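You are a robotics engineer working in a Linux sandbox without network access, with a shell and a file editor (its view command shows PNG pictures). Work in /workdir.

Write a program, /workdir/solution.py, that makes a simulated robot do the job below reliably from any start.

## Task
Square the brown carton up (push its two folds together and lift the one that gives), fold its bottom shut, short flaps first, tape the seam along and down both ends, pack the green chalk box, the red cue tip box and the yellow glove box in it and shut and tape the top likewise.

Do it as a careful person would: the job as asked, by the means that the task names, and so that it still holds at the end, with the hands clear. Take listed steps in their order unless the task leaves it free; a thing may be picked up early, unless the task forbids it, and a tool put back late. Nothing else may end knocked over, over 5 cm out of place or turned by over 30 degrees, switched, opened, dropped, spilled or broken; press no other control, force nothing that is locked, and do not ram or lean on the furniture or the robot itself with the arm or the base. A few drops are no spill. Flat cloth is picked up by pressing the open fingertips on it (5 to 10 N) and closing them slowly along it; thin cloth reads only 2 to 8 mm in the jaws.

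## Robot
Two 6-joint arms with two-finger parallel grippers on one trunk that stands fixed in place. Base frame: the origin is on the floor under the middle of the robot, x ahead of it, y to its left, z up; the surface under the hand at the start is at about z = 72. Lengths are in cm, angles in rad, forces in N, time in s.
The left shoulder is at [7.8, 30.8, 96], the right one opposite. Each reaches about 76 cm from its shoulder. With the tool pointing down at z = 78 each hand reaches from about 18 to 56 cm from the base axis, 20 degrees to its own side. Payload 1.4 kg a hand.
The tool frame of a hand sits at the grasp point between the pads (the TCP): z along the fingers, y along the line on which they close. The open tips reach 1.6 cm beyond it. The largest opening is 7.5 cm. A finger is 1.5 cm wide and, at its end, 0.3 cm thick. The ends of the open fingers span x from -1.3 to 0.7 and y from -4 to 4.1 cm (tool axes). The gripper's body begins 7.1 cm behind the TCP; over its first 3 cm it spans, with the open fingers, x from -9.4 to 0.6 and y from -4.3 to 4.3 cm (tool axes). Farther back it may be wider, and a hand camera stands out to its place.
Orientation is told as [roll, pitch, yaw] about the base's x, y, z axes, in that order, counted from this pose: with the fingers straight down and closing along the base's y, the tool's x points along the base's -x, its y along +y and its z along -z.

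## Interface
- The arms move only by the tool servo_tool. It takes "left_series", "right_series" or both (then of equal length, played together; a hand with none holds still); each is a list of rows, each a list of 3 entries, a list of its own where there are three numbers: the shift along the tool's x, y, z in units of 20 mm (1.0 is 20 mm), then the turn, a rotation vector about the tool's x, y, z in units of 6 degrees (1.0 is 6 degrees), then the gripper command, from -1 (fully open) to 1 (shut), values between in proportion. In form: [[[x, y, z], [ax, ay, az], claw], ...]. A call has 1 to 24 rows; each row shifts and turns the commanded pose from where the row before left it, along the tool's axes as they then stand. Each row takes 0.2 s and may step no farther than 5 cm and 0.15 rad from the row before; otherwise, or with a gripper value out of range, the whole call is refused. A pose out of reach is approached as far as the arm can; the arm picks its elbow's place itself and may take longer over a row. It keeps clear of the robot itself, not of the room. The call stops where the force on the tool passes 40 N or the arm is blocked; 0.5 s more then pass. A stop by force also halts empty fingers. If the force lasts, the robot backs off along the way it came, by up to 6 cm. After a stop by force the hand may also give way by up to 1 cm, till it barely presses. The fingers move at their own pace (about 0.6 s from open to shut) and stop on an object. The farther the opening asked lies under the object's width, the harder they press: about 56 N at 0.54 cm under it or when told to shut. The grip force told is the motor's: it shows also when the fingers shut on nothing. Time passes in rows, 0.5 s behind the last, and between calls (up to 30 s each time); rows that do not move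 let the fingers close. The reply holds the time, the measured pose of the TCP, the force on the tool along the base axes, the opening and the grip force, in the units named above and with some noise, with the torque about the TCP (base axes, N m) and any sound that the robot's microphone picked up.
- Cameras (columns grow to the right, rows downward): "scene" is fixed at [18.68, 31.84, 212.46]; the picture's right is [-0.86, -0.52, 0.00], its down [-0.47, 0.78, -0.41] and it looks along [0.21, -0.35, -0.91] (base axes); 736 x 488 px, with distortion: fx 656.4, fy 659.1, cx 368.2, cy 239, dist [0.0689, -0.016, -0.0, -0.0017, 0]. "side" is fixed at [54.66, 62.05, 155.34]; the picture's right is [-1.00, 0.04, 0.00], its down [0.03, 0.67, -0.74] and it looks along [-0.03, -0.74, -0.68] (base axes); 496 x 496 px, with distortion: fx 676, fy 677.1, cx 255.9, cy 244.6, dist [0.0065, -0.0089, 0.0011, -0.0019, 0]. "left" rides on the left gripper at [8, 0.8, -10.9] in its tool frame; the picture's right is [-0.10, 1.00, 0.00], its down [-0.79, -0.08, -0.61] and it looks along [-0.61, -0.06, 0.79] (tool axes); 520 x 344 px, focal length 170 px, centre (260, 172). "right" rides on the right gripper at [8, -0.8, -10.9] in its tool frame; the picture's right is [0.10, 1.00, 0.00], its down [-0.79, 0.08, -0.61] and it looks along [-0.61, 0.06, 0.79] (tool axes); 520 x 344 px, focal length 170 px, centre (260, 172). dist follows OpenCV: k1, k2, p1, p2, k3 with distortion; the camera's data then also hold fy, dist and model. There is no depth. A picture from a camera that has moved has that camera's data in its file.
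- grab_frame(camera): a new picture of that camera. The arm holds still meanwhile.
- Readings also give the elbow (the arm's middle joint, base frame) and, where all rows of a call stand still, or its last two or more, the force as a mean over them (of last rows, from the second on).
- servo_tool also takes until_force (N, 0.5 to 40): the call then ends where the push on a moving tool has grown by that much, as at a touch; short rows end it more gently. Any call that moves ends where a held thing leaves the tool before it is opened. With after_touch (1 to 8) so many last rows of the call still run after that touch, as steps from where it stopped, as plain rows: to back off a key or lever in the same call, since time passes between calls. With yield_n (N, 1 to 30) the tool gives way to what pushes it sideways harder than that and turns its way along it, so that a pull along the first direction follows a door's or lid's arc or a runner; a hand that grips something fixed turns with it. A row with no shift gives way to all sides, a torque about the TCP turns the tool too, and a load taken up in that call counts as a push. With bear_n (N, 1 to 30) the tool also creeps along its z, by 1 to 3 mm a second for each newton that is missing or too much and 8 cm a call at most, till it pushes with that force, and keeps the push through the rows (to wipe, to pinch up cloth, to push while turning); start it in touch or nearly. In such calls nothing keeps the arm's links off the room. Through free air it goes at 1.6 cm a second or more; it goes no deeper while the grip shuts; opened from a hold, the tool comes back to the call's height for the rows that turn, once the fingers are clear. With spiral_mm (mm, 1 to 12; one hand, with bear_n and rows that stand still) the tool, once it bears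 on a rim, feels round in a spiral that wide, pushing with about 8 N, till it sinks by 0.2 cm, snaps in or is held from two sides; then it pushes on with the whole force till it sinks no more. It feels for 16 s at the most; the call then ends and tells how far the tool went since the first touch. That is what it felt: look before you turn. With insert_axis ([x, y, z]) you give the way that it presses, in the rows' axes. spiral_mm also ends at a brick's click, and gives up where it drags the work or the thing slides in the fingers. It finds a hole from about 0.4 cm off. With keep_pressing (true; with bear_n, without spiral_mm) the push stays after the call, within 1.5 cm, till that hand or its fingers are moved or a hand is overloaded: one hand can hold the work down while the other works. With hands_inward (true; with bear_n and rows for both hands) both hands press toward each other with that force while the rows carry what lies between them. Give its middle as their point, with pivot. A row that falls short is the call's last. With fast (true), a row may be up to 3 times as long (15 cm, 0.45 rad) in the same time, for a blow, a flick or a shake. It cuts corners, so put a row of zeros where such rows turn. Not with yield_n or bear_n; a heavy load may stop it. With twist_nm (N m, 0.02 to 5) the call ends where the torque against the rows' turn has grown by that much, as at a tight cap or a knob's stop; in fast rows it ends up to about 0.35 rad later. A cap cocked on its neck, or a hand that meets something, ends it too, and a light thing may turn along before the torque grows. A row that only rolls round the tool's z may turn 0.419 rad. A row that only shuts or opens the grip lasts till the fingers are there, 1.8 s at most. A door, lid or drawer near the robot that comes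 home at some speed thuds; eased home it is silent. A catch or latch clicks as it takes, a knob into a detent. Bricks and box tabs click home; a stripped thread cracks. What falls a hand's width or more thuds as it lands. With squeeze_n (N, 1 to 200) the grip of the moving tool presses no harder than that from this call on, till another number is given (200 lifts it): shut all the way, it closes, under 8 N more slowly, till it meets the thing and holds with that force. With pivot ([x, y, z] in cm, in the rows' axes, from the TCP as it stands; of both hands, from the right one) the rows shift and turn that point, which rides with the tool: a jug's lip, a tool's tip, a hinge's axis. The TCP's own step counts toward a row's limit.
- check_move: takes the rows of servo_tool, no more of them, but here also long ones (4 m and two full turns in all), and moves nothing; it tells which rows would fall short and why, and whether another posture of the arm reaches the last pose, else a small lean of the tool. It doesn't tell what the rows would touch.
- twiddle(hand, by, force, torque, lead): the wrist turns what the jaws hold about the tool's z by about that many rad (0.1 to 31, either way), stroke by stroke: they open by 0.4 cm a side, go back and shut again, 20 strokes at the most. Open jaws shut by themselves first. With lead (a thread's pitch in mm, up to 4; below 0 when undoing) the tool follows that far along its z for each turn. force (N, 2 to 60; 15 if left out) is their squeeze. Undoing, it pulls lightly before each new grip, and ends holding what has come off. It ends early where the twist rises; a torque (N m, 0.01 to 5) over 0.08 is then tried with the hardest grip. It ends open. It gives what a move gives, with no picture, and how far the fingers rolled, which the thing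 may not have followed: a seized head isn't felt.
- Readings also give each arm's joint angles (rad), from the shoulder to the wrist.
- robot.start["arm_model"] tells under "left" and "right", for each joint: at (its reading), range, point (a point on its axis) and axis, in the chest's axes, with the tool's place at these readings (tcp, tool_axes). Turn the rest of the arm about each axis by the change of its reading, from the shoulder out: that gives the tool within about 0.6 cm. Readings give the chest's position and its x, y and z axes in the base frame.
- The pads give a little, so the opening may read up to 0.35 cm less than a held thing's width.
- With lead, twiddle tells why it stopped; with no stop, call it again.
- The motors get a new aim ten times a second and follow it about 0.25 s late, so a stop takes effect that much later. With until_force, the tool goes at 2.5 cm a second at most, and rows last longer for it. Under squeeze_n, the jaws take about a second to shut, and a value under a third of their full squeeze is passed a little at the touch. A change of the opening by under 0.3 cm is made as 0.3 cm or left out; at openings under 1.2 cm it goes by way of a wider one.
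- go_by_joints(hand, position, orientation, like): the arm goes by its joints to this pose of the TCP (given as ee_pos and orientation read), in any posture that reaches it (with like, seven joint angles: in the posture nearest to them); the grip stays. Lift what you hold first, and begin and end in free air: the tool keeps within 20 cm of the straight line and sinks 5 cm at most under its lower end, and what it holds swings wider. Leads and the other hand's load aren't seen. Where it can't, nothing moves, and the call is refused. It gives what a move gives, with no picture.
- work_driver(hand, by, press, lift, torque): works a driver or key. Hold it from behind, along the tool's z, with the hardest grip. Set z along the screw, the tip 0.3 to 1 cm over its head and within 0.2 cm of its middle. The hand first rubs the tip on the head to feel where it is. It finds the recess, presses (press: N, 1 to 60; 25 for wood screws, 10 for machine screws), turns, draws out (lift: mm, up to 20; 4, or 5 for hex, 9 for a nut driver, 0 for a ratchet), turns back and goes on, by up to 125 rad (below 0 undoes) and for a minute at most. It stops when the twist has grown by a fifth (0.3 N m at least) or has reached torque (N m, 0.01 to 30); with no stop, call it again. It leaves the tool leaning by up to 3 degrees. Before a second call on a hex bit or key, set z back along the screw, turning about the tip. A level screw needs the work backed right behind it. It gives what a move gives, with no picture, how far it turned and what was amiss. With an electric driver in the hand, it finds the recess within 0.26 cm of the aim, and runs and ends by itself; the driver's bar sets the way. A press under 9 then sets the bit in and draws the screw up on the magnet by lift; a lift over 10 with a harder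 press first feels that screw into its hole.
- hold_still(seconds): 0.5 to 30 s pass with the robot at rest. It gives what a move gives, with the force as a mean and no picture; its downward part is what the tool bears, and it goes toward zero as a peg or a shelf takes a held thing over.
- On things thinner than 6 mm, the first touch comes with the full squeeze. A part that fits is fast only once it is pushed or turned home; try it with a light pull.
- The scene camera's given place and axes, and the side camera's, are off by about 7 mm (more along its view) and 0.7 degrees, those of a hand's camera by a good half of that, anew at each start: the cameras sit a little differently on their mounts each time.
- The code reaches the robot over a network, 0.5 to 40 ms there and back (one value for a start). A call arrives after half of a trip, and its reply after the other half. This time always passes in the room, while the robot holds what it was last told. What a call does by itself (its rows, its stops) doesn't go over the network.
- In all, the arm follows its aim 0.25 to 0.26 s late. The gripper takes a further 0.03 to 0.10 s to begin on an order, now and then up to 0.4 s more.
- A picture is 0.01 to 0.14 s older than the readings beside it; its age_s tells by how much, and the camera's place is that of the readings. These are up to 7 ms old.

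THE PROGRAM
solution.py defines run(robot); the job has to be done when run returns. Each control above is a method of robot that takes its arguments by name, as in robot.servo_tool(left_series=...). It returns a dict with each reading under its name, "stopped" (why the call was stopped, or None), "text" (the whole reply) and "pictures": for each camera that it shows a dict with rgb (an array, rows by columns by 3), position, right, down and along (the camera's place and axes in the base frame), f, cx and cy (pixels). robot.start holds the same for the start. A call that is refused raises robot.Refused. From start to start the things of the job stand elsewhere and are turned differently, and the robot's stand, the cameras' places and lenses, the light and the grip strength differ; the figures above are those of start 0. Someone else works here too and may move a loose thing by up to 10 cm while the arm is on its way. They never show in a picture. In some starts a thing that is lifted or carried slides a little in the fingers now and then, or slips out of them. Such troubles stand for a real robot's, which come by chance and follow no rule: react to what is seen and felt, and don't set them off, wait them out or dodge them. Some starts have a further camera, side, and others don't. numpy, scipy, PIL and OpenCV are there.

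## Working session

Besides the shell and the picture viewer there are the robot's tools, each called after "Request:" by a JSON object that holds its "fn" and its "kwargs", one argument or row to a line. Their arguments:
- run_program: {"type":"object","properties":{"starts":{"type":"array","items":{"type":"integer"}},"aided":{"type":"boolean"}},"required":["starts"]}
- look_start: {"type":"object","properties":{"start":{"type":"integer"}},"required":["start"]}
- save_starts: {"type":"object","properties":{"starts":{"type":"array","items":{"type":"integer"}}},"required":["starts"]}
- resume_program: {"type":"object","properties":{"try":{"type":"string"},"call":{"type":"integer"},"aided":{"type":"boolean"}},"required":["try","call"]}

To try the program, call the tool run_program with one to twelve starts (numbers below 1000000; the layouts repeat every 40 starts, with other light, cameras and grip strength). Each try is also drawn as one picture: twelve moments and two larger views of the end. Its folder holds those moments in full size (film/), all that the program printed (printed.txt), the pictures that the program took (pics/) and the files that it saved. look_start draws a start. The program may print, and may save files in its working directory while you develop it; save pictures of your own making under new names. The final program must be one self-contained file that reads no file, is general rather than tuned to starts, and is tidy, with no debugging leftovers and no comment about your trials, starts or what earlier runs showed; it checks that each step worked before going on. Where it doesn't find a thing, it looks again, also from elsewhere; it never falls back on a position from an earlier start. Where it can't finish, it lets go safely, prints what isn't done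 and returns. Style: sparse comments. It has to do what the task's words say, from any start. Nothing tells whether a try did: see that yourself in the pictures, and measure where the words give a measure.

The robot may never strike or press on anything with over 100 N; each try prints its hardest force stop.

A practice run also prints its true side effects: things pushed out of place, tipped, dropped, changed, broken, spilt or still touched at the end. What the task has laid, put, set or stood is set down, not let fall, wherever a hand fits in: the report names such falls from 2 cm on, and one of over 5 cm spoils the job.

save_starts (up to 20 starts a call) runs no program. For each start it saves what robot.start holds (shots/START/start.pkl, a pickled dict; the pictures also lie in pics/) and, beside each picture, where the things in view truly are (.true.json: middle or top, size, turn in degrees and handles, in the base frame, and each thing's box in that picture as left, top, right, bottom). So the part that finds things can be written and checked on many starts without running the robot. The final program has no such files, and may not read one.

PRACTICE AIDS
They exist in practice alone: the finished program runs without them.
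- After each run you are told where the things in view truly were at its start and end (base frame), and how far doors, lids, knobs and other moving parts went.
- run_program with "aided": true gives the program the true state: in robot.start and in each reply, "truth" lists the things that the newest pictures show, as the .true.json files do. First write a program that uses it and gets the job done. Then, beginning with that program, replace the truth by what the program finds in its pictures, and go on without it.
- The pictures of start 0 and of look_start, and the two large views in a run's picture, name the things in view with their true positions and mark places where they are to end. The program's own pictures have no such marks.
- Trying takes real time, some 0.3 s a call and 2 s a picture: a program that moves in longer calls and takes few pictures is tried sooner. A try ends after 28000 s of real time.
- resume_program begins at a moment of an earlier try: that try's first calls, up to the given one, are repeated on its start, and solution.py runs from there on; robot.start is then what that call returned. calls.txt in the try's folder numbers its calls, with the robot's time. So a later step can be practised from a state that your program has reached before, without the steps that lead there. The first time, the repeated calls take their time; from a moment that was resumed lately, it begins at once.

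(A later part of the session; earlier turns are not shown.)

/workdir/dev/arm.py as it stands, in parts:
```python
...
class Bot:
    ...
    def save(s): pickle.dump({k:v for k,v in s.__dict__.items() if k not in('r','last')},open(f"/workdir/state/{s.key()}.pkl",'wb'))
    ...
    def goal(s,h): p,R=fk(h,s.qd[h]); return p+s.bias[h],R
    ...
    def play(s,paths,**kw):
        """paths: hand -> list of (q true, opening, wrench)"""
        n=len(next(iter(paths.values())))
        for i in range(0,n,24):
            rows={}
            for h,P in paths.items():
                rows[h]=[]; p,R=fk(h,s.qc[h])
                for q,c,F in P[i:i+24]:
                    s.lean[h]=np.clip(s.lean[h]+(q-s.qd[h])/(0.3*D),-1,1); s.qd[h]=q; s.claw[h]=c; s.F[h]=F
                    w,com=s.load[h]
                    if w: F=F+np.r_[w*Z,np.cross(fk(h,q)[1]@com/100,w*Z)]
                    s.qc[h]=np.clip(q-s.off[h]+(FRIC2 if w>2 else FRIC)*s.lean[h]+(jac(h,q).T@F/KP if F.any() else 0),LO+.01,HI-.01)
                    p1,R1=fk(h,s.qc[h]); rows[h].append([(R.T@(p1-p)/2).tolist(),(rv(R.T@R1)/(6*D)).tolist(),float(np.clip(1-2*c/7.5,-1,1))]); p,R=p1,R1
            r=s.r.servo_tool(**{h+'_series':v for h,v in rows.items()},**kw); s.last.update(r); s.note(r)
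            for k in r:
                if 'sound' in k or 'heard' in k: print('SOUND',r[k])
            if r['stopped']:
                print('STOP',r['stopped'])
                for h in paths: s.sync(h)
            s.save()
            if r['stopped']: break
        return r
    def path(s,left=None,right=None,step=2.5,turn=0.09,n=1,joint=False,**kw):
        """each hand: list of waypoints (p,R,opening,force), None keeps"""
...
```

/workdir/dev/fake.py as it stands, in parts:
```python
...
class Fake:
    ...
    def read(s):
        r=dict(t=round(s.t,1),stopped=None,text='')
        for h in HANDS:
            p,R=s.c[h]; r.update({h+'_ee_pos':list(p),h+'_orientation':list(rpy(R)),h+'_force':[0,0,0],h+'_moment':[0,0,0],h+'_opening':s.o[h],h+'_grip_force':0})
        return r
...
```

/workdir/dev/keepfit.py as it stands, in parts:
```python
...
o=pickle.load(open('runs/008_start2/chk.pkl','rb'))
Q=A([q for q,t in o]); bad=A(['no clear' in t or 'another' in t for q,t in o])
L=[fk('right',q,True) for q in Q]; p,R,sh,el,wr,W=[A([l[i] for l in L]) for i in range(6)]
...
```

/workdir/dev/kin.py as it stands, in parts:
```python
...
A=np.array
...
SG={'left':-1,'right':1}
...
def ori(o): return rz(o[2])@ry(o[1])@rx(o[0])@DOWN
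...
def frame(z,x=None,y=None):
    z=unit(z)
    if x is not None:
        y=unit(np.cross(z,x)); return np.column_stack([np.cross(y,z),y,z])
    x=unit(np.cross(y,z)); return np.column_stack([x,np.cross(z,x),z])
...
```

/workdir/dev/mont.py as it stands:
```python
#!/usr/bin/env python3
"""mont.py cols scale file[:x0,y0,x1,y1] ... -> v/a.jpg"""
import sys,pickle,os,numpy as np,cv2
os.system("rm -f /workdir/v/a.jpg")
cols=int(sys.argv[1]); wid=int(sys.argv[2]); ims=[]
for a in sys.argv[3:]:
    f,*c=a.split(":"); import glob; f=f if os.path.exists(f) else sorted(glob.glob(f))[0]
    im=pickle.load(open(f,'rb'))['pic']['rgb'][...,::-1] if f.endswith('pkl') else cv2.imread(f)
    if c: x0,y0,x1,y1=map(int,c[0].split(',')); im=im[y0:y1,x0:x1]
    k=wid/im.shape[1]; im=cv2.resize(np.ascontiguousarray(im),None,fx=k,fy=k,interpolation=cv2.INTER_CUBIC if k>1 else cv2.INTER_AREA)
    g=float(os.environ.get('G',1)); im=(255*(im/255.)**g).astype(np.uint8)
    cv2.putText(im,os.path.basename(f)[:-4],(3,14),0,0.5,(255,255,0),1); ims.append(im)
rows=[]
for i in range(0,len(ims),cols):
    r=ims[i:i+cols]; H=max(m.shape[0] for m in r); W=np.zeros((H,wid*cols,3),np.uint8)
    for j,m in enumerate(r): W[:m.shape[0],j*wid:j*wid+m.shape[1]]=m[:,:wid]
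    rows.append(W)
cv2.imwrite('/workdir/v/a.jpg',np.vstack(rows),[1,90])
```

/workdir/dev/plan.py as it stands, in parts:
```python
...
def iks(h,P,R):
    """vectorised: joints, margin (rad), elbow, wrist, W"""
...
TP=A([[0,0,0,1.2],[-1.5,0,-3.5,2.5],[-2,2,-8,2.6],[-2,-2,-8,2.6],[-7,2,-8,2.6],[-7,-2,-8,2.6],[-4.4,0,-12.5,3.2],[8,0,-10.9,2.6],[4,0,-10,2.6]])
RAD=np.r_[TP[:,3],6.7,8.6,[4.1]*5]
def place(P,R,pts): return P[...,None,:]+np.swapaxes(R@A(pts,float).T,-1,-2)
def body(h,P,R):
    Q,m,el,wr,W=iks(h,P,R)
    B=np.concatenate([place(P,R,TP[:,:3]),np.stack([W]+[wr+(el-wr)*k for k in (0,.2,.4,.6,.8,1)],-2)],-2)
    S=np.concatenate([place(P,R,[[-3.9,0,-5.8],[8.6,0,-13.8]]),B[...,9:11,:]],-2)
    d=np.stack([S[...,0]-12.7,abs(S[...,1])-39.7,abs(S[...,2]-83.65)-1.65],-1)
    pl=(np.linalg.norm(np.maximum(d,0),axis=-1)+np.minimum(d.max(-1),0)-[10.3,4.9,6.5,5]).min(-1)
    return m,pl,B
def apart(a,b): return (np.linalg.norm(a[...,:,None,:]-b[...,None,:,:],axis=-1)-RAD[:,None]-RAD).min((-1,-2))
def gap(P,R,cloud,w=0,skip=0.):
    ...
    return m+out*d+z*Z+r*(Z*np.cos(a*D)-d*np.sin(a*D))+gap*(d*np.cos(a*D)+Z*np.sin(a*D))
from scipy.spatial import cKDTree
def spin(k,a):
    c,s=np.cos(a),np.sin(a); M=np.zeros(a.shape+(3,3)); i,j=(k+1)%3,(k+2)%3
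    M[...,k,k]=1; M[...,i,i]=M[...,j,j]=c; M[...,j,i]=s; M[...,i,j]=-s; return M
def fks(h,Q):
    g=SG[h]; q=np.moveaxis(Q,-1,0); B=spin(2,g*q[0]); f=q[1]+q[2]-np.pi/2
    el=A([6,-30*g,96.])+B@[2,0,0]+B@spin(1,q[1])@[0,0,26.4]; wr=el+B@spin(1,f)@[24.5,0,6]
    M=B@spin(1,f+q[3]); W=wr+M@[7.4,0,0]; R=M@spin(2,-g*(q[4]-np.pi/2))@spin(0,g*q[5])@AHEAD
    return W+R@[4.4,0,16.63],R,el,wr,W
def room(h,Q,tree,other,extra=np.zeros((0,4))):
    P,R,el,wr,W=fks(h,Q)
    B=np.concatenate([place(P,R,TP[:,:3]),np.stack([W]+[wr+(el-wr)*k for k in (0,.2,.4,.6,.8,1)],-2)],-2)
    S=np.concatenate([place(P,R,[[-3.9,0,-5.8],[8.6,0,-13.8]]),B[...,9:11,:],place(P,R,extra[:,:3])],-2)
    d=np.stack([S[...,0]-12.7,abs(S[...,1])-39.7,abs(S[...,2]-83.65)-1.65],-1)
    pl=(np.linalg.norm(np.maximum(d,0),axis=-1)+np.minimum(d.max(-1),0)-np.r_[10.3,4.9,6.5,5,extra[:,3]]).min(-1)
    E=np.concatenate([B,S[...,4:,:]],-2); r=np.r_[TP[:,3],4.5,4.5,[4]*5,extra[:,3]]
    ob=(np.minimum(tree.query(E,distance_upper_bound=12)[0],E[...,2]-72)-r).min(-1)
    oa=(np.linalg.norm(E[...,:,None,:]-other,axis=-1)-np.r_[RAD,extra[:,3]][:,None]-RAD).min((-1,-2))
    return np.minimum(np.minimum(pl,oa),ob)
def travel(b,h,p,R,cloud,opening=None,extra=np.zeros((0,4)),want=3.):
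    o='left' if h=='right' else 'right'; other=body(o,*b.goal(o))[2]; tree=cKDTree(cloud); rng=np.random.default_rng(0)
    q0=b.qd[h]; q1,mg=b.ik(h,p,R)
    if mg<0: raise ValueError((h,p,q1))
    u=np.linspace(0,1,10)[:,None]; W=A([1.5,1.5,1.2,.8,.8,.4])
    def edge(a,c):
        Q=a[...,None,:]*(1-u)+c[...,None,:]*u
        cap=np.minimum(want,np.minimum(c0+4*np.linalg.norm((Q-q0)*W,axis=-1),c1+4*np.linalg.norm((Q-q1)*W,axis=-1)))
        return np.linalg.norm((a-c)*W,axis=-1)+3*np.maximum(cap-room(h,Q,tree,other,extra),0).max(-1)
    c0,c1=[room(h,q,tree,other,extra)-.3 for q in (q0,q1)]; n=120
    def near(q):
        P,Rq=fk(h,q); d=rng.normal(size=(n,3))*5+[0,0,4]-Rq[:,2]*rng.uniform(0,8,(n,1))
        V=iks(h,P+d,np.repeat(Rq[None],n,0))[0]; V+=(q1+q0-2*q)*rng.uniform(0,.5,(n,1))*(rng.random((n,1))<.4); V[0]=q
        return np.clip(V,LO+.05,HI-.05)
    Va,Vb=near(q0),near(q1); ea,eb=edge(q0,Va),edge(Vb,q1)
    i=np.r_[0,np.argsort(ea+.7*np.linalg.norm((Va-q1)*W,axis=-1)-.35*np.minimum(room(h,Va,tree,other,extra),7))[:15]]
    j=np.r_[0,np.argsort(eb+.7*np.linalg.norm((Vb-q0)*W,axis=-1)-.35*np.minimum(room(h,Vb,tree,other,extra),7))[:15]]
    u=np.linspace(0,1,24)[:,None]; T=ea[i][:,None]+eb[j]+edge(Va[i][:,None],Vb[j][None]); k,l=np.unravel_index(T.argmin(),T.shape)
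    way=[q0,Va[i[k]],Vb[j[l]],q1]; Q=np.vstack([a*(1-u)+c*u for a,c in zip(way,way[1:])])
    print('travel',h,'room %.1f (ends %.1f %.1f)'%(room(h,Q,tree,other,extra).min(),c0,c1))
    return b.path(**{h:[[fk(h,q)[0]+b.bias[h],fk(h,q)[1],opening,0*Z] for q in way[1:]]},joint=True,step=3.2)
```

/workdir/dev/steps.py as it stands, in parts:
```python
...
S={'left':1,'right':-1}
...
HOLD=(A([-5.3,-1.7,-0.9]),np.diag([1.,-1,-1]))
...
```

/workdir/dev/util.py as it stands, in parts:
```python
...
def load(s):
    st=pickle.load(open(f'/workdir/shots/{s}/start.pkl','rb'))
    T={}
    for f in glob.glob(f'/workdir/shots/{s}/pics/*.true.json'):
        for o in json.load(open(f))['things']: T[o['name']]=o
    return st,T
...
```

```bash
cd /workdir; G=0.8 python3 dev/mont.py 2 700 'runs/054_start2/57*_scene.pkl:250,80,530,330' 'runs/054_start2/60*_scene.pkl:250,80,530,330' 'runs/054_start2/57*_side.pkl:100,0,420,280' 'runs/054_start2/60*_side.pkl:100,0,420,280'; grep -n -A3 "299.8" runs/054_start2/calls.txt; python3 - <<'E'
import pickle,glob
for k in ('59','60','61'):
    r=pickle.load(open(glob.glob(f'runs/054_start2/{k}*_side.pkl')[0],'rb'))['read']; print(r['text'][:420].replace('\n',' | '),'\n')
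E
```

```text
197:197 299.8 s servo_tool
198-198 300.7 s servo_tool
199-199 301.4 s servo_tool
200-200 301.4 s grab_frame
t: 299.1 | left_ee_pos: [33.87, -5.44, 92.35] | left_orientation: [-0.082, -0.705, -0.579] | left_force: [-1.4, 0.5, 0.6] | left_moment: [-0.13, -0.03, -0.03] | left_opening: 0.0 | left_grip_force: 40.9 | left_joint angles: [0.934, 0.269, 0.0, 1.864, 0.314, 1.719, 0.271] | left_elbow: [11.39, 22.8, 121.5] | left hand out of reach, approached as far as the arm can: row 1 (row 1: the arm would meet the other arm; short by 0.6 cm and 0.0 

t: 301.4 | left_ee_pos: [33.86, -5.41, 92.35] | left_orientation: [-0.08, -0.703, -0.579] | left_force: [0.2, 1.5, 0.8] | left_moment: [-0.07, -0.05, -0.02] | left_opening: 0.0 | left_grip_force: 40.8 | left_joint angles: [0.934, 0.269, 0.0, 1.862, 0.318, 1.719, 0.271] | left_elbow: [11.39, 22.8, 121.5] | right_ee_pos: [39.57, -5.85, 110.5] | right_orientation: [-1.49, -1.267, 2.573] | right_force: [5.5, 1.0, 2.5] | right_moment: [0.03, -0. 

t: 305.3 | left_ee_pos: [33.83, -5.4, 92.35] | left_orientation: [-0.08, -0.701, -0.579] | left_force: [-0.5, 0.4, -0.1] | left_moment: [-0.09, -0.08, -0.02] | left_opening: 0.0 | left_grip_force: 41.3 | left_joint angles: [0.934, 0.269, 0.0, 1.862, 0.319, 1.719, 0.271] | left_elbow: [11.39, 22.8, 121.5] | right_ee_pos: [39.8, -5.72, 110.22] | right_orientation: [-1.433, -1.191, 2.475] | right_force: [-1.0, 0.5, 1.7] | right_moment: [0.15,  
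```

View /workdir/v/a.jpg

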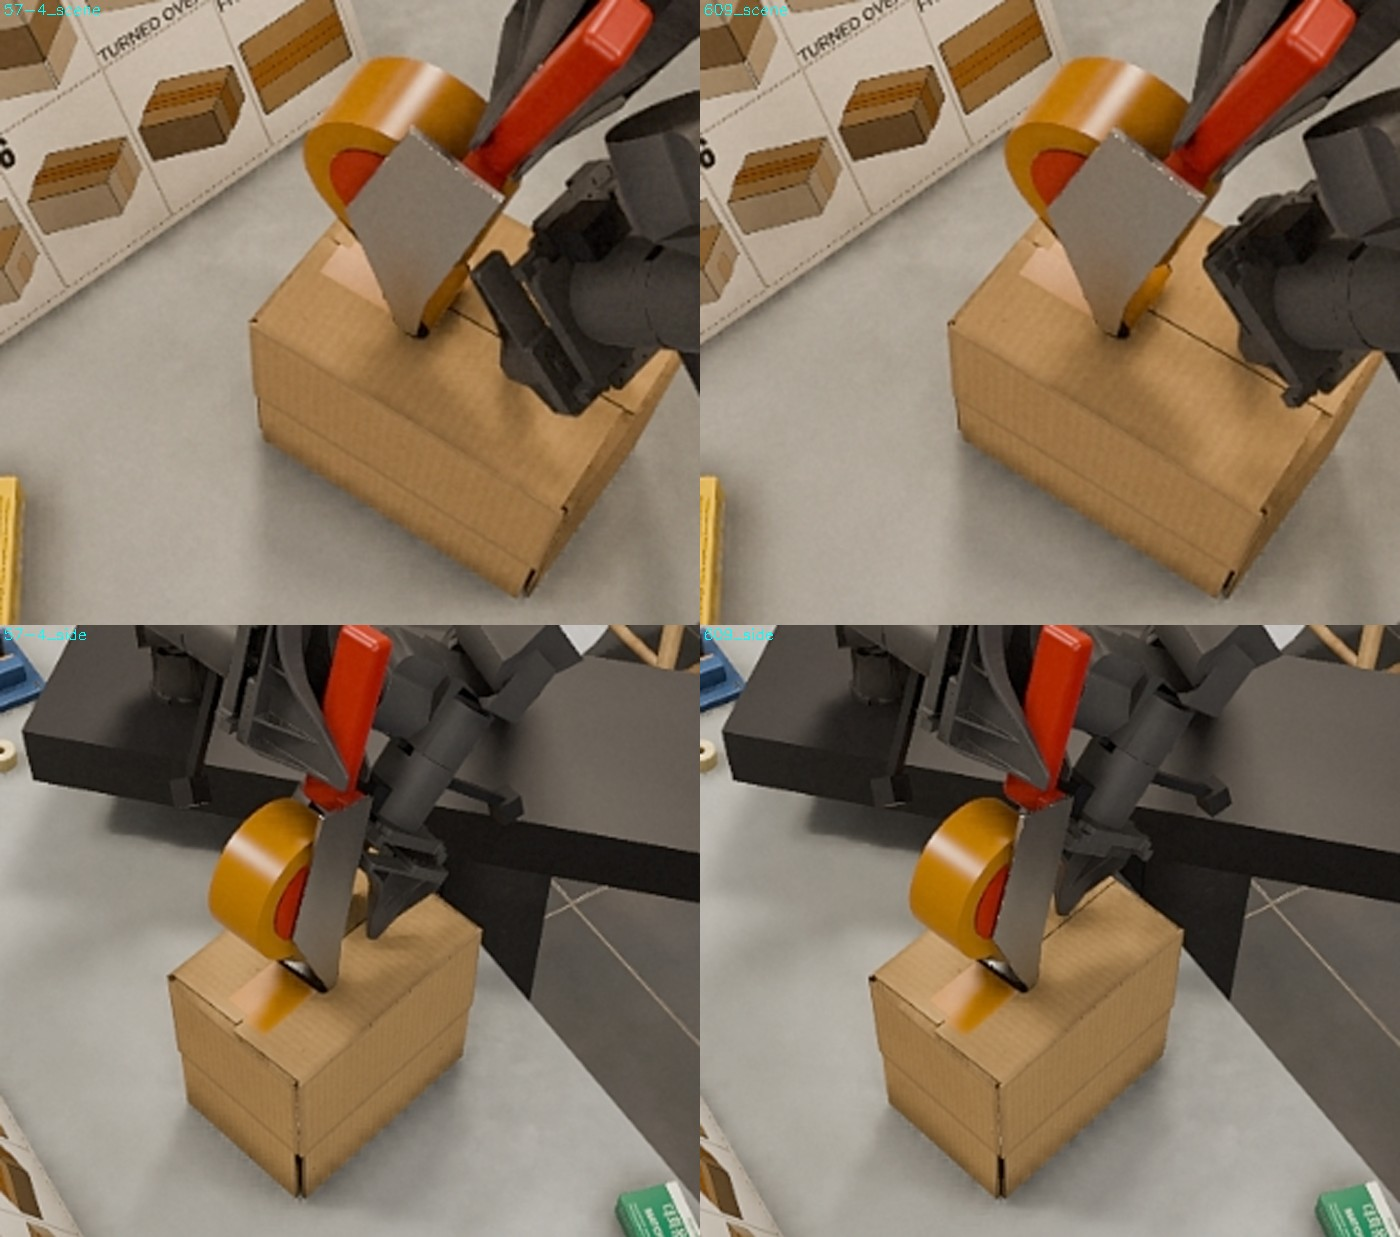

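```bash
cd /workdir; python3 - <<'E'
import sys; sys.path.insert(0,'dev')
from steps import *
import glob
for k in ('58','59','60','61'):
    r=pickle.load(open(glob.glob(f'runs/054_start2/{k}*_side.pkl')[0],'rb'))['read']
    print([l for l in r['text'].split('\n') if ':' in l and not l.startswith(('left_','right_','t:','chest'))])
    B={h:body(h,A(r[h+'_ee_pos']),ori(r[h+'_orientation']))[2] for h in HANDS}
    d=np.linalg.norm(B['left'][:,None]-B['right'],axis=-1)-RAD[:,None]-RAD
    for n in np.argsort(d.ravel())[:3]: i,j=np.unravel_index(n,d.shape); print(k,i,j,round(d[i,j],1),B['left'][i],B['right'][j])
print(list(r.keys()))
E
cat dev/clear.py
```

```text
['left hand out of reach, approached as far as the arm can: row 7 (row 7: the arm would meet the other arm; short by 1.0 cm and 0.035 rad)', "left joints allow a turn about the tool's z of: [0.0, -1.745]"]
58 9 2 3.9 [ 28.45  -0.35 107.75] [ 33.66 -11.65 112.04]
58 9 1 3.9 [ 28.45  -0.35 107.75] [ 37.61  -8.66 112.05]
58 5 8 4.5 [ 33.26  -6.71 103.12] [ 35.91 -15.27 106.95]
['left hand out of reach, approached as far as the arm can: row 1 (row 1: the arm would meet the other arm; short by 0.6 cm and 0.017 rad)', "left joints allow a turn about the tool's z of: [0.0, -1.745]"]
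59 9 1 3.9 [ 28.43  -0.26 107.82] [ 37.55  -8.7  112.03]
59 9 2 3.9 [ 28.43  -0.26 107.82] [ 33.61 -11.69 112.02]
59 5 8 4.7 [ 33.19  -6.59 103.08] [ 35.86 -15.31 106.93]
['right hand out of reach, approached as far as the arm can: row 1 (row 1: the arm would meet the other arm; short by 0.6 cm and 0.017 rad)', "right joints allow a turn about the tool's z of: [2.269, 0.0]"]
60 9 1 3.9 [ 28.43  -0.27 107.84] [ 37.54  -8.69 112.02]
60 9 2 3.9 [ 28.43  -0.27 107.84] [ 33.6  -11.69 112.01]
60 5 8 4.7 [ 33.19  -6.59 103.08] [ 35.86 -15.31 106.92]
["right joints allow a turn about the tool's z of: [2.443, 0.0]", 'heard: rip']
61 9 2 3.4 [ 28.42  -0.28 107.86] [ 33.5  -11.2  111.75]
61 9 1 3.6 [ 28.42  -0.28 107.86] [ 37.57  -8.38 111.79]
61 10 4 4.1 [ 25.61   3.52 113.56] [ 32.05 -10.05 116.39]
['stopped', 'text', 't', 'left_ee_pos', 'left_orientation', 'left_force', 'left_mean force', 'left_moment', 'left_opening', 'left_grip_force', 'left_joint angles', 'left_elbow', 'right_ee_pos', 'right_orientation', 'right_force', 'right_mean force', 'right_moment', 'right_opening', 'right_grip_force', 'right_joint angles', 'right_elbow', "right joints allow a turn about the tool's z of", 'chest position', 'chest axes', 'truth', 'arm_model', 'heard', 'left hand out of reach, approached as far as the arm can', "left joints allow a turn about the tool's z of", 'right hand out of reach, approached as far as the arm can']
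from arm import *
TP=A([[0,0,0,1.2],[-1.5,0,-3.5,2.5],[-2,2,-8,2.6],[-2,-2,-8,2.6],[-7,2,-8,2.6],[-7,-2,-8,2.6],[-4.4,0,-12.5,3.2],[8,0,-10.9,2.6],[4,0,-10,2.6]])
def balls(h,q):
    p,R,sh,el,wr,W=fk(h,q,True)
    return np.vstack([p+TP[:,:3]@R.T,W,wr,[wr+(el-wr)*k for k in (.2,.4,.6,.8,1)]]),np.r_[TP[:,3],6.7,8.6,[4.1]*5]
def armarm(ql,qr):
    a,ra=balls('left',ql); b,rb=balls('right',qr)
    return (np.linalg.norm(a[:,None]-b[None],axis=2)-ra[:,None]-rb[None]).min()
def plate(h,q):
    p,R,sh,el,wr,W=fk(h,q,True); P=A([p+R@[-3.9,0,-5.8],p+R@[8.6,0,-13.8],W,wr])
    d=np.stack([P[:,0]-12.7,abs(P[:,1])-39.7,np.maximum(P[:,2]-85.3,82-P[:,2])],1)
    return (np.linalg.norm(np.maximum(d,0),axis=1)+np.minimum(d.max(1),0)-[10.3,4.9,6.5,5]).min()
```

```bash
cd /workdir; grep -l check_move runs/*/solution.py; for f in $(grep -l check_move runs/*/solution.py | tail -1); do cat $f; head -c 1500 $(dirname $f)/printed.txt; ls $(dirname $f); done
```

```text
runs/007_start2/solution.py
runs/008_start2/solution.py
runs/009_start2/solution.py
import sys,os,time
sys.path.insert(0,'/workdir/dev')
from lib import *
def run(robot):
    b=Bot(robot); rng=np.random.default_rng(0)
    b.goq(right=([35,-38,95],DOWN)); b.goq(left=([45,0,92],rz(-0.6)@ry(-0.6)@DOWN))
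    out=[]
    while len(out)<900:
        p=A([45,0,92])+rng.uniform(-1,1,3)*[18,18,12]+[0,-5,0]
        R=rm(np.r_[rng.normal(0,0.6,2),0])@rz(rng.uniform(-3.1,3.1))@DOWN
        q,m=ik('right',p,R)
        if m<0.03 or p[0]<32: continue
        q0=ik('right',*b.cmd['right'])[0]
        r=robot.check_move(right_series=b.rows('right',[(*fk('right',q0+(q-q0)*k/3),-1) for k in (1,2,3)]))
        out.append((q,r['text']))
    pickle.dump((out,b.q('left')),open('chk.pkl','wb'))
calls.txt
chk.pkl
film
film.png
pics
printed.txt
solution.py
```

```bash
cd /workdir; cat > solution.py <<'E'
import sys,os,time
sys.path.insert(0,'/workdir/dev')
from steps import *
def run(robot):
    b=Bot(robot); out=[]
    def sample(tag,seed,n):
        rng=np.random.default_rng(seed); ql=b.qc['left'].copy(); BL=body('left',*fk('left',ql))[2]; k=0
        while k<n:
            p=BL[rng.integers(0,13)]+rng.normal(size=3)*12
            R=rm(np.r_[rng.normal(0,0.7,2),0])@rz(rng.uniform(-3.1,3.1))@DOWN
            m,pl,B=body('right',p,R)
            if m<.05 or pl<2 or p[2]<80 or not -3<apart(B,BL)<7: continue
            p0,R0=fk('right',b.qc['right']); k+=1
            r=robot.check_move(right_series=[[(R0.T@(p-p0)/2).tolist(),(rv(R0.T@R)/(6*D)).tolist(),1 if tag=='gun' else float(1-2*b.claw['right']/7.5)]])
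            out.append((tag,ql,ik('right',p,R)[0],r['text']))
    b.go(right=[b.goal('right')[0]+[0,-12,8]]); sample('gun',0,400)
    p=A([28,-42,75.2]); G=rz(-87*D); b.goq(right=[p+G@HOLD[0]+20*Z,G@HOLD[1]]); b.go(right=[p+G@HOLD[0]],step=1.2); b.load['right']=(0,0*Z); b.go(right=[None,None,5],n=4); b.go(right=[p+G@HOLD[0]+22*Z]); b.go(right=[None,None,0],n=4)
    sample('free',0,400)
    b.go(left=[b.goal('left')[0]+8*Z,None,0,0*Z])
    for i,(p,R) in enumerate([([45,0,100],frame([-.1,-.55,-.8],y=[0,.8,-.55])),([38,5,100],rz(-.5)@DOWN),([40,0,100],frame([.2,-.9,-.3],y=[1,0,0]))]):
        b.goq(left=[A(p,float),R]); sample('free',i+1,400)
    pickle.dump(out,open('chk.pkl','wb'))
E
python3 - <<'E'
import sys; sys.path.insert(0,'/workdir/dev')
from steps import *
for p,R in [([45,0,100],frame([-.1,-.55,-.8],y=[0,.8,-.55])),([38,5,100],rz(-.5)@DOWN),([40,0,100],frame([.2,-.9,-.3],y=[1,0,0]))]: print(ik('left',A(p,float),R),ik('left',A(p,float),R@rz(np.pi))[1])
E
```

```text
(array([0.43, 1.08, 0.24, 1.64, 0.98, 0.45]), np.float64(-0.17457315549328029)) -0.5373774916931957
(array([0.65, 0.88, 0.47, 1.79, 1.57, 0.15]), np.float64(-0.2566052736745006)) -0.8996794585375789
(array([ 0.48,  0.1 ,  2.11, -0.16,  0.76, -0.42]), np.float64(0.7211219273603569)) -0.609170282148479
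```

```bash
cd /workdir; sed -i 's/(\[45,0,100\],frame(\[-.1,-.55,-.8\],y=\[0,.8,-.55\])),(\[38,5,100\],rz(-.5)@DOWN)/([43,0,95],frame([.1,-.6,-.8],y=[0,.8,-.55])),([36,5,95],rz(-.5)@ry(-.2)@DOWN)/' solution.py; python3 - <<'E'
import sys; sys.path.insert(0,'/workdir/dev')
from steps import *
for p,R in [([43,0,95],frame([.1,-.6,-.8],y=[0,.8,-.55])),([36,5,95],rz(-.5)@ry(-.2)@DOWN)]: print(ik('left',A(p,float),R))
E
```

```text
(array([0.46, 0.57, 1.35, 0.8 , 1.06, 0.6 ]), np.float64(0.7378893661183736))
(array([0.69, 0.45, 1.38, 1.12, 1.61, 0.19]), np.float64(0.4174651096085631))
```

Request:
{"fn": "resume_program", "kwargs": {
  "try": "052_start2",
  "call": 178,
  "aided": true
}}

```text
start 2: the program ran to its end; ended at 361 s after 2011 calls; force stops 0; side effects: none; picture: runs/055_start2/film.png
truly, at the start (base frame, cm): brown carton middle [49.1, -1.1, 72.2], turned -135.0 degrees; green chalk box middle [50.1, 25.5, 73.4], turned 30.0 degrees; brown carton inside top [46.0, 2.1, 79.8], turned -135.0 degrees; red cue tip box middle [65.9, 17.1, 73.5], turned -142.0 degrees; yellow glove box middle [70.9, 5.9, 73.7], turned -83.0 degrees; brown carton back bottom flap middle [32.3, -5.4, 73.1], turned to 0.0 degrees (shut 90.0, open 0.0); brown carton left bottom flap middle [45.6, 7.4, 72.8], turned to 0.0 degrees (shut 90.0, open 0.0); brown carton right bottom flap middle [30.1, -8.1, 72.4], turned to -0.0 degrees (shut 90.0, open 0.0); brown carton front bottom flap middle [42.9, 5.2, 72.2], turned to 0.0 degrees (shut 90.0, open 0.0); brown carton back wall middle [38.5, -11.7, 73.1], turned to 178.0 degrees (shut 90.0, open 0.0); red tape gun middle [19.7, -24.6, 74.9], turned -45.0 degrees; brown carton left wall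 middle [51.6, 1.4, 72.8], turned to 2.0 degrees (shut 90.0, open 0.0); brown carton back top flap middle [44.8, -17.9, 73.1], turned to 0.0 degrees (shut 90.0, open 0.0); brown carton front top flap middle [55.4, -7.3, 72.2], turned to 0.0 degrees (shut 90.0, open 0.0); brown carton left top flap middle [57.6, -4.6, 72.8], turned to 0.0 degrees (shut 90.0, open 0.0)
truly, at the end (base frame, cm): brown carton middle [41.3, -0.2, 84.6], turned 153.0 degrees; green chalk box middle [50.1, 25.5, 73.4], turned 30.0 degrees; brown carton inside top [37.8, -7.1, 89.1], turned 153.0 degrees; red cue tip box middle [65.9, 17.1, 73.5], turned -142.0 degrees; yellow glove box middle [70.9, 5.9, 73.7], turned -83.0 degrees; brown carton front bottom flap middle [39.9, -3.0, 92.0], turned to 53.2 degrees (shut 90.0, open 0.0); brown carton back bottom flap middle [35.2, -10.9, 92.0], turned to 53.3 degrees (shut 90.0, open 0.0); brown carton right bottom flap middle [30.9, -3.8, 89.1], turned to 93.9 degrees (shut 90.0, open 0.0); brown carton left bottom flap middle [44.2, -10.1, 89.3], turned to 90.4 degrees (shut 90.0, open 0.0); brown carton right wall middle [27.5, -1.9, 84.6], turned to 87.4 degrees (shut 90.0, open 0.0); brown carton left wall middle [47.5, -12.0, 84.6], turned to 87.4 degrees (shut 90.0, open 0.0); brown carton back wall middle [33.8, -13.7, 84.6], turned to 92.6 degrees (shut 90.0, open 0.0); brown carton front top flap middle [41.3, -0.3, 75.8], turned to 0.5 degrees (shut 90.0, open 0.0); red tape gun middle [28.1, -41.7, 74.9], turned -87.0 degrees; brown carton left top flap middle [47.5, -12.0, 76.2], turned to 0.0 degrees (shut 90.0, open 0.0); brown carton back top flap middle [33.8, -13.6, 75.8], turned to 1.1 degrees (shut 90.0, open 0.0)
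truly, parts that move: brown carton back bottom flap turns from 90 (shut) to 0 (open) degrees: 0 at the start, 0 to 90.4 on the way, 53.3 at the end; brown carton left bottom flap turns from 90 (shut) to 0 (open) degrees: 0 at the start, 0 to 90.4 on the way, 90.4 at the end; brown carton right bottom flap turns from 90 (shut) to 0 (open) degrees: -0 at the start, -0 to 94 on the way, 93.9 at the end; brown carton front bottom flap turns from 90 (shut) to 0 (open) degrees: 0 at the start, 0 to 90.3 on the way, 53.2 at the end; brown carton back wall turns from 90 (shut) to 0 (open) degrees: 178 at the start, 92.6 to 178 on the way, 92.6 at the end; brown carton left wall turns from 90 (shut) to 0 (open) degrees: 2 at the start, 2 to 87.4 on the way, 87.4 at the end; brown carton back top flap turns from 90 (shut) to 0 (open) degrees: 0 at the start, 0 to 1.1 on the way, 1.1 at the end; brown carton front top flap turns from 90 (shut) to 0 (open) degrees: 0 at the start, 0 to 1.6 on the way, 0.5 at the end
state /workdir/state/280.1_34.13_52.63_-13.21.pkl 0.0
```

```bash
cd /workdir; cat > /tmp/g.py <<'E'
import sys; sys.path.insert(0,'/workdir/dev')
from steps import *
import re,collections
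out=pickle.load(open('runs/055_start2/chk.pkl','rb'))
print(collections.Counter(re.sub(r'[-\d.]+','#',o[3])[:230] for o in out).most_common(6))
lab=lambda t:'no clear' in t
a=A([lab(o[3]) for o in out]); print('gun vs free',(a[:400]&~a[400:800]).sum(),(~a[:400]&a[400:800]).sum(),a[:400].sum())
d=A([apart(body('left',*fk('left',o[1]))[2],body('right',*fk('right',o[2]))[2]) for o in out])
for k in range(5): 
    s=slice(400*k,400*k+400); print([round(a[s][(d[s]>=x)&(d[s]<x+1)].mean(),2) for x in range(-3,7)])
E
python3 /tmp/g.py 2>&1 | sed 's/np.float64//g'
```

```text
[('every row is in reach', 1360), ('right hand would fall short: row # (row #: the arm would meet the other arm; short by # cm and # rad; no clear posture reaches the last pose from here; it does with the tool turned by [#, #, #] rad about the base axes)', 282), ('right hand would fall short: row # (row #: joint # at its end (# is at the shoulder); short by # cm and # rad; another posture of the arm reaches the last pose)', 143), ('right hand would fall short: row # (row #: the arm would meet the other arm; short by # cm and # rad; no clear posture reaches the last pose from here)', 82), ('right hand would fall short: row # (row #: the arm would meet the other arm; short by # cm and # rad; another posture of the arm reaches the last pose)', 81), ("right hand would fall short: row # (row #: the arm would meet the robot's body; short by # cm and # rad; no clear posture reaches the last pose from here; it does with the tool turned by [#, #, #] rad about the base axes)", 19)]
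gun vs free 7 1 107
[(0.73), (0.46), (0.16), (0.26), (0.29), (0.14), (0.06), (0.06), (0.09), (0.04)]
[(0.69), (0.46), (0.16), (0.22), (0.29), (0.07), (0.06), (0.09), (0.09), (0.04)]
[(0.42), (0.25), (0.25), (0.24), (0.14), (0.08), (0.06), (0.03), (0.0), (0.04)]
[(0.6), (0.48), (0.21), (0.19), (0.08), (0.09), (0.04), (0.03), (0.03), (0.0)]
[(0.35), (0.13), (0.16), (0.21), (0.11), (0.05), (0.03), (0.05), (0.04), (0.0)]
```

```bash
cd /workdir; cat > dev/guardfit.py <<'E'
import sys; sys.path.insert(0,'/workdir/dev')
from steps import *
from scipy.optimize import minimize
out=pickle.load(open('runs/055_start2/chk.pkl','rb'))[400:]
o9,q9=pickle.load(open('runs/009_start2/chk.pkl','rb')); out+=[('free',q9,q,t) for q,t in o9]
S_=[(o[1],o[2],'other arm' in o[3]) for o in out if 'in reach' in o[3] or ('no clear' in o[3] and 'other arm' in o[3])]
QL,QR,Y=[A(x) for x in zip(*S_)]; print(len(Y),Y.sum())
F={'left':fks('left',QL),'right':fks('right',QR)}
def sph(h,x):
    P,R,el,wr,W=F[h]; H=x[:K*4].reshape(K,4); r=x[K*4:]
    pts=[place(P,R,np.c_[H[:,0],H[:,1],H[:,2]]),place(P,R,np.c_[H[:,0],-H[:,1],H[:,2]]),np.stack([W,(W+wr)/2]+[wr+(el-wr)*k for k in (0,.2,.4,.6,.8,1)],-2)]
    return np.concatenate(pts,-2),np.r_[H[:,3],H[:,3],r[0],r[1],r[2],[r[3]]*4,r[4]]
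def dist(x):
    a,ra=sph('left',x); b,rb=sph('right',x)
    d=np.sqrt(((a[:,:,None]-b[:,None])**2).sum(-1))-ra[:,None]-rb
    return d.reshape(len(d),-1).min(1)
def loss(x):
    d=dist(x); return np.logaddexp(0,np.where(Y,d,-d)/.6).sum()
for name,H in (('big',[[-3.9,0,-5.8,9],[8.6,0,-13.8,4.5],[0,0,0,2]]),('small',[[0,0,0,1.5],[-1.5,0,-3.5,2.5],[-2,2,-8,3],[-7,2,-8,3],[-4.4,0,-12.5,3.2],[8,0,-10.9,3],[4,0,-10,2.6]])):
    K=len(H); x=np.r_[np.ravel(H),5.,5,6,4,4]
    x=minimize(loss,x,method='L-BFGS-B',options=dict(maxiter=40,eps=.03)).x; d=dist(x)
    print(name,loss(x),'miss',(Y&(d>0)).sum(),'false',(~Y&(d<0)).sum(),'worst',np.sort(d[Y])[-8:],np.sort(d[~Y])[:4]); print(x[:K*4].reshape(K,4),x[K*4:])
E
time python3 dev/guardfit.py
```

```text
2234 630
big 499.94625630030504 miss 102 false 82 worst [3.04 3.15 3.78 4.17 4.59 4.61 4.66 5.07] [-3.44 -2.93 -2.75 -2.72]
[[ -6.86  -3.51  -5.85   0.44]
 [  9.5    1.1  -10.49  -0.64]
 [  1.78   3.44  -1.04  -0.5 ]] [7.12 5.22 6.57 5.08 9.9 ]
small 478.336986900984 miss 105 false 85 worst [3.13 3.36 3.75 4.04 4.09 4.2  4.36 4.7 ] [-3.57 -3.21 -2.57 -2.43]
[[  1.71  -3.07  -0.27  -0.75]
 [ -3.98  -3.09  -4.49   0.51]
 [ -2.73   0.7   -8.64  -0.69]
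 [ -8.68   5.1  -10.07   0.54]
 [ -4.37  -0.02 -12.78   2.88]
 [ 11.37   2.94 -10.37  -2.18]
 [  4.24   2.05  -7.97  -0.83]] [6.82 5.05 6.78 5.03 9.82]
real	1m27.964s
user	1m34.397s
sys	0m0.144s
```

```bash
cd /workdir; cat > dev/guardfit.py <<'E'
import sys; sys.path.insert(0,'/workdir/dev')
from steps import *
from scipy.optimize import minimize
out=pickle.load(open('runs/055_start2/chk.pkl','rb'))[400:]
o9,q9=pickle.load(open('runs/009_start2/chk.pkl','rb')); out+=[('free',q9,q,t) for q,t in o9]
S_=[(o[1],o[2],'other arm' in o[3]) for o in out if 'in reach' in o[3] or ('no clear' in o[3] and 'other arm' in o[3])]
QL,QR,Y=[A(x) for x in zip(*S_)]; print(len(Y),Y.sum())
def links(h,Q):
    g=SG[h]; q=Q.T; P,R,el,wr,W=fks(h,Q); B=spin(2,g*q[0]); f=q[1]+q[2]-np.pi/2; M=B@spin(1,f+q[3])
    return np.stack([el,el,wr,W,P],1),np.stack([B@spin(1,q[1]),B@spin(1,f),M,M@spin(2,-g*(q[4]-np.pi/2)),R],1)
init=[(0,0,0,-k,4) for k in (0,8,16)]+[(1,24.5*k,0,6*min(1,k*3),4) for k in (.1,.25,.4,.55,.7,.85,1)]+[(2,0,0,0,5),(2,4,0,3,4),(2,7.4,0,4,4),(2,7.4,0,0,4),(3,0,0,0,4),(3,3,0,0,4)]+[(4,*t) for t in TP]+[(4,-4.4,0,-15,3.5),(4,0,3,0,1),(4,0,-3,0,1)]
L=A([i[0] for i in init]); x0=A([i[1:] for i in init],float); F={'l':links('left',QL),'r':links('right',QR)}
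F={h:(o[:,L],R[:,L]) for h,(o,R) in F.items()}; hand=(L==4); MM=np.stack([hand[:,None]&hand,~hand[:,None]&~hand],0)
def f(x,idx,grad=True):
    c=x[:-2].reshape(-1,4); P={h:o[idx]+(R[idx]@c[:,:3,None])[...,0] for h,(o,R) in F.items()}
    V=P['l'][:,:,None]-P['r'][:,None]; n=np.sqrt((V**2).sum(-1)); d=n-c[:,3,None]-c[:,3]-x[-2]*MM[0]-x[-1]*MM[1]
    m=d.min((1,2))
    if not grad: return m
    w=np.exp(-(d-m[:,None,None])/.3); s=w.sum((1,2)); m=m-.3*np.log(s); w/=s[:,None,None]; sg=np.where(Y[idx],1,-1)/.5
    w*=(sg/(1+np.exp(-m*sg)))[:,None,None]; U=V*(w/n)[...,None]
    g=np.einsum('nkij,nki->kj',F['l'][1][idx],U.sum(2))-np.einsum('nkij,nki->kj',F['r'][1][idx],U.sum(1))
    r=x-X0; return np.logaddexp(0,m*sg).sum()+.15*r@r,np.r_[np.c_[g,-w.sum((0,1))-w.sum((0,2))].ravel(),-(w*MM[0]).sum(),-(w*MM[1]).sum()]+.3*r
X0=np.r_[x0.ravel(),0,0]; I=np.random.default_rng(0).permutation(len(Y)); tr,te=I[400:],I[:400]
x=minimize(f,X0,args=(tr,),jac=True,method='L-BFGS-B',options=dict(maxiter=120)).x
for idx in (tr,te):
    d=f(x,idx,False); y=Y[idx]; print('miss',(y&(d>0)).sum(),'false',(~y&(d<0)).sum(),'of',y.sum(),'worst',np.sort(d[y])[-6:],np.sort(d[~y])[:4])
print(np.c_[L,x[:-2].reshape(-1,4)].round(1),x[-2:])
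E
time python3 dev/guardfit.py
```

```text
2234 630
miss 20 false 7 of 525 worst [0.63 0.7  0.76 0.84 0.98 1.82] [-0.39 -0.25 -0.09 -0.05]
miss 13 false 6 of 105 worst [0.84 0.86 0.92 1.09 1.74 2.52] [-0.45 -0.32 -0.28 -0.25]
[[  0.   -0.1  -0.7  -1.    5.5]
 [  0.   -0.3   0.1  -7.9   3.9]
 [  0.   -0.2  -0.  -14.8   4.1]
 [  1.    2.4   0.    1.8   4. ]
 [  1.    3.7  -3.7   4.2   4.6]
 [  1.   10.1   0.5   5.3   4.7]
 [  1.   13.6   0.2   7.    3.8]
 [  1.   17.6   0.    5.2   3. ]
 [  1.   20.3   1.3   9.    3.6]
 [  1.   24.2  -0.5   6.4   4.3]
 [  2.    0.8   0.5   0.3   5.5]
 [  2.    3.7   0.3   4.4   3.9]
 [  2.    7.7  -0.1   6.8   3.7]
 [  2.    6.3  -0.5  -0.7   3.4]
 [  3.   -0.2  -0.1  -0.2   2.9]
 [  3.    2.2   0.3   0.7   2.5]
 [  4.    0.5  -0.4   1.5   0.1]
 [  4.   -2.8  -0.2  -3.5   1.6]
 [  4.   -1.9   1.5  -6.9   2.3]
 [  4.   -2.5  -2.4  -7.4   2.8]
 [  4.   -7.1   1.9  -7.6   2.9]
 [  4.   -8.6  -2.9  -6.5   1.6]
 [  4.   -4.5  -0.3 -12.4   3. ]
 [  4.    8.6   0.1 -13.    1.1]
 [  4.    3.2   0.9 -10.7   1.6]
 [  4.   -4.6  -0.1 -14.9   2.6]
 [  4.   -0.3   2.   -0.7  -0.5]
 [  4.   -0.3  -1.3   0.6  -0.9]] [-4.46 -0.41]
real	0m16.019s
user	0m25.813s
sys	0m1.837s
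```

```bash
cd /workdir; python3 - <<'E'
s=open('dev/plan.py').read()
a=s.index("RAD=np.r_"); e=s.index("def apart")
s=s[:a]+'''FOREARM=A([[0,0,0,5.5],[3.5,0,3.5,4.6],[10,0,5.5,4.6],[15,0,6.5,4],[19.5,0,7,4],[24.5,0,6,5.5]]); WRIST=A([[3.7,0,4.4,3.9],[7.7,0,6.8,3.7],[7,0,-.3,3.4]])
RAD=np.r_[TP[:,3],FOREARM[:,3],WRIST[:,3],4,4]
def place(P,R,pts): return P[...,None,:]+np.swapaxes(R@A(pts,float).T,-1,-2)
def spin(k,a):
    c,s=np.cos(a),np.sin(a); M=np.zeros(np.shape(a)+(3,3)); i,j=(k+1)%3,(k+2)%3
    M[...,k,k]=1; M[...,i,i]=M[...,j,j]=c; M[...,j,i]=s; M[...,i,j]=-s; return M
def balls(h,Q,extra=np.zeros((0,4))):
    g=SG[h]; q=np.moveaxis(Q,-1,0); B=spin(2,g*q[0]); f=q[1]+q[2]-np.pi/2; U=B@spin(1,q[1]); F=B@spin(1,f); M=B@spin(1,f+q[3])
    el=A([6,-30*g,96.])+B@[2,0,0]+U@[0,0,26.4]; wr=el+F@[24.5,0,6]; W=wr+M@[7.4,0,0]
    R=M@spin(2,-g*(q[4]-np.pi/2))@spin(0,g*q[5])@AHEAD; P=W+R@[4.4,0,16.63]
    X=place(P,R,extra[:,:3]); S=np.concatenate([place(P,R,[[-3.9,0,-5.8],[8.6,0,-13.8]]),np.stack([W,wr],-2),X],-2)
    d=np.stack([S[...,0]-12.7,abs(S[...,1])-39.7,abs(S[...,2]-83.65)-1.65],-1)
    pl=(np.linalg.norm(np.maximum(d,0),axis=-1)+np.minimum(d.max(-1),0)-np.r_[10.3,4.9,6.5,5,extra[:,3]]).min(-1)
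    return pl,np.concatenate([place(P,R,TP[:,:3]),place(el,F,FOREARM[:,:3]),place(wr,M,WRIST[:,:3]),place(el,U,[[0,0,-8],[0,0,-15]]),X],-2)
def body(h,P,R):
    Q,m=iks(h,P,R)[:2]; return (m,*balls(h,Q))
'''+s[e:]
a=s.index("def spin",s.index("from scipy.spatial import cKDTree")); e=s.index("def fks")
s=s[:a]+s[e:]
a=s.index("def room"); e=s.index("def travel")
s=s[:a]+'''def room(h,Q,tree,other,extra=np.zeros((0,4))):
    pl,E=balls(h,Q,extra); r=np.r_[RAD,extra[:,3]]
    ob=(np.minimum(tree.query(E,distance_upper_bound=12)[0],E[...,2]-72)-r).min(-1)
    oa=(np.linalg.norm(E[...,:,None,:]-other,axis=-1)-r[:,None]-RAD).min((-1,-2))
    return np.minimum(np.minimum(pl,oa),ob)
'''+s[e:]
open('dev/plan.py','w').write(s)
s=open('dev/arm.py').read()
s=s.replace("            if r['stopped']:\n                print('STOP'","            for k in r:\n                if 'out of reach' in k: print('SHORT',k[:5],r[k]); s.save(); raise RuntimeError('short')\n            if r['stopped']:\n                print('STOP'")
open('dev/arm.py','w').write(s)
E
python3 - <<'E'
import sys; sys.path.insert(0,'/workdir/dev')
from steps import *
import glob
r=pickle.load(open(glob.glob(f'runs/054_start2/59*_side.pkl')[0],'rb'))['read']
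B={h:body(h,A(r[h+'_ee_pos']),ori(r[h+'_orientation']))[2] for h in HANDS}
d=np.linalg.norm(B['left'][:,None]-B['right'],axis=-1)-RAD[:,None]-RAD
for n in np.argsort(d.ravel())[:3]: i,j=np.unravel_index(n,d.shape); print(i,j,round(d[i,j],1))
out=pickle.load(open('runs/055_start2/chk.pkl','rb'))
S_=[(o[1],o[2],'other arm' in o[3]) for o in out if 'in reach' in o[3] or ('no clear' in o[3] and 'other arm' in o[3])]
QL,QR,Y=[A(x) for x in zip(*S_)]; d=apart(balls('left',QL)[1],balls('right',QR)[1])
print([(x,int(Y[(d>=x)&(d<x+.5)].sum()),int(((d>=x)&(d<x+.5)).sum())) for x in (-1.5,-1,-.5,0,.5,1,1.5,2,2.5,3,3.5)])
E
```

```text
16 1 1.0
16 2 1.1
16 4 1.7
[(-1.5, 54, 85), (-1, 37, 78), (-0.5, 28, 74), (0, 20, 84), (0.5, 14, 113), (1, 5, 85), (1.5, 4, 95), (2, 4, 98), (2.5, 0, 78), (3, 2, 91), (3.5, 2, 62)]
```

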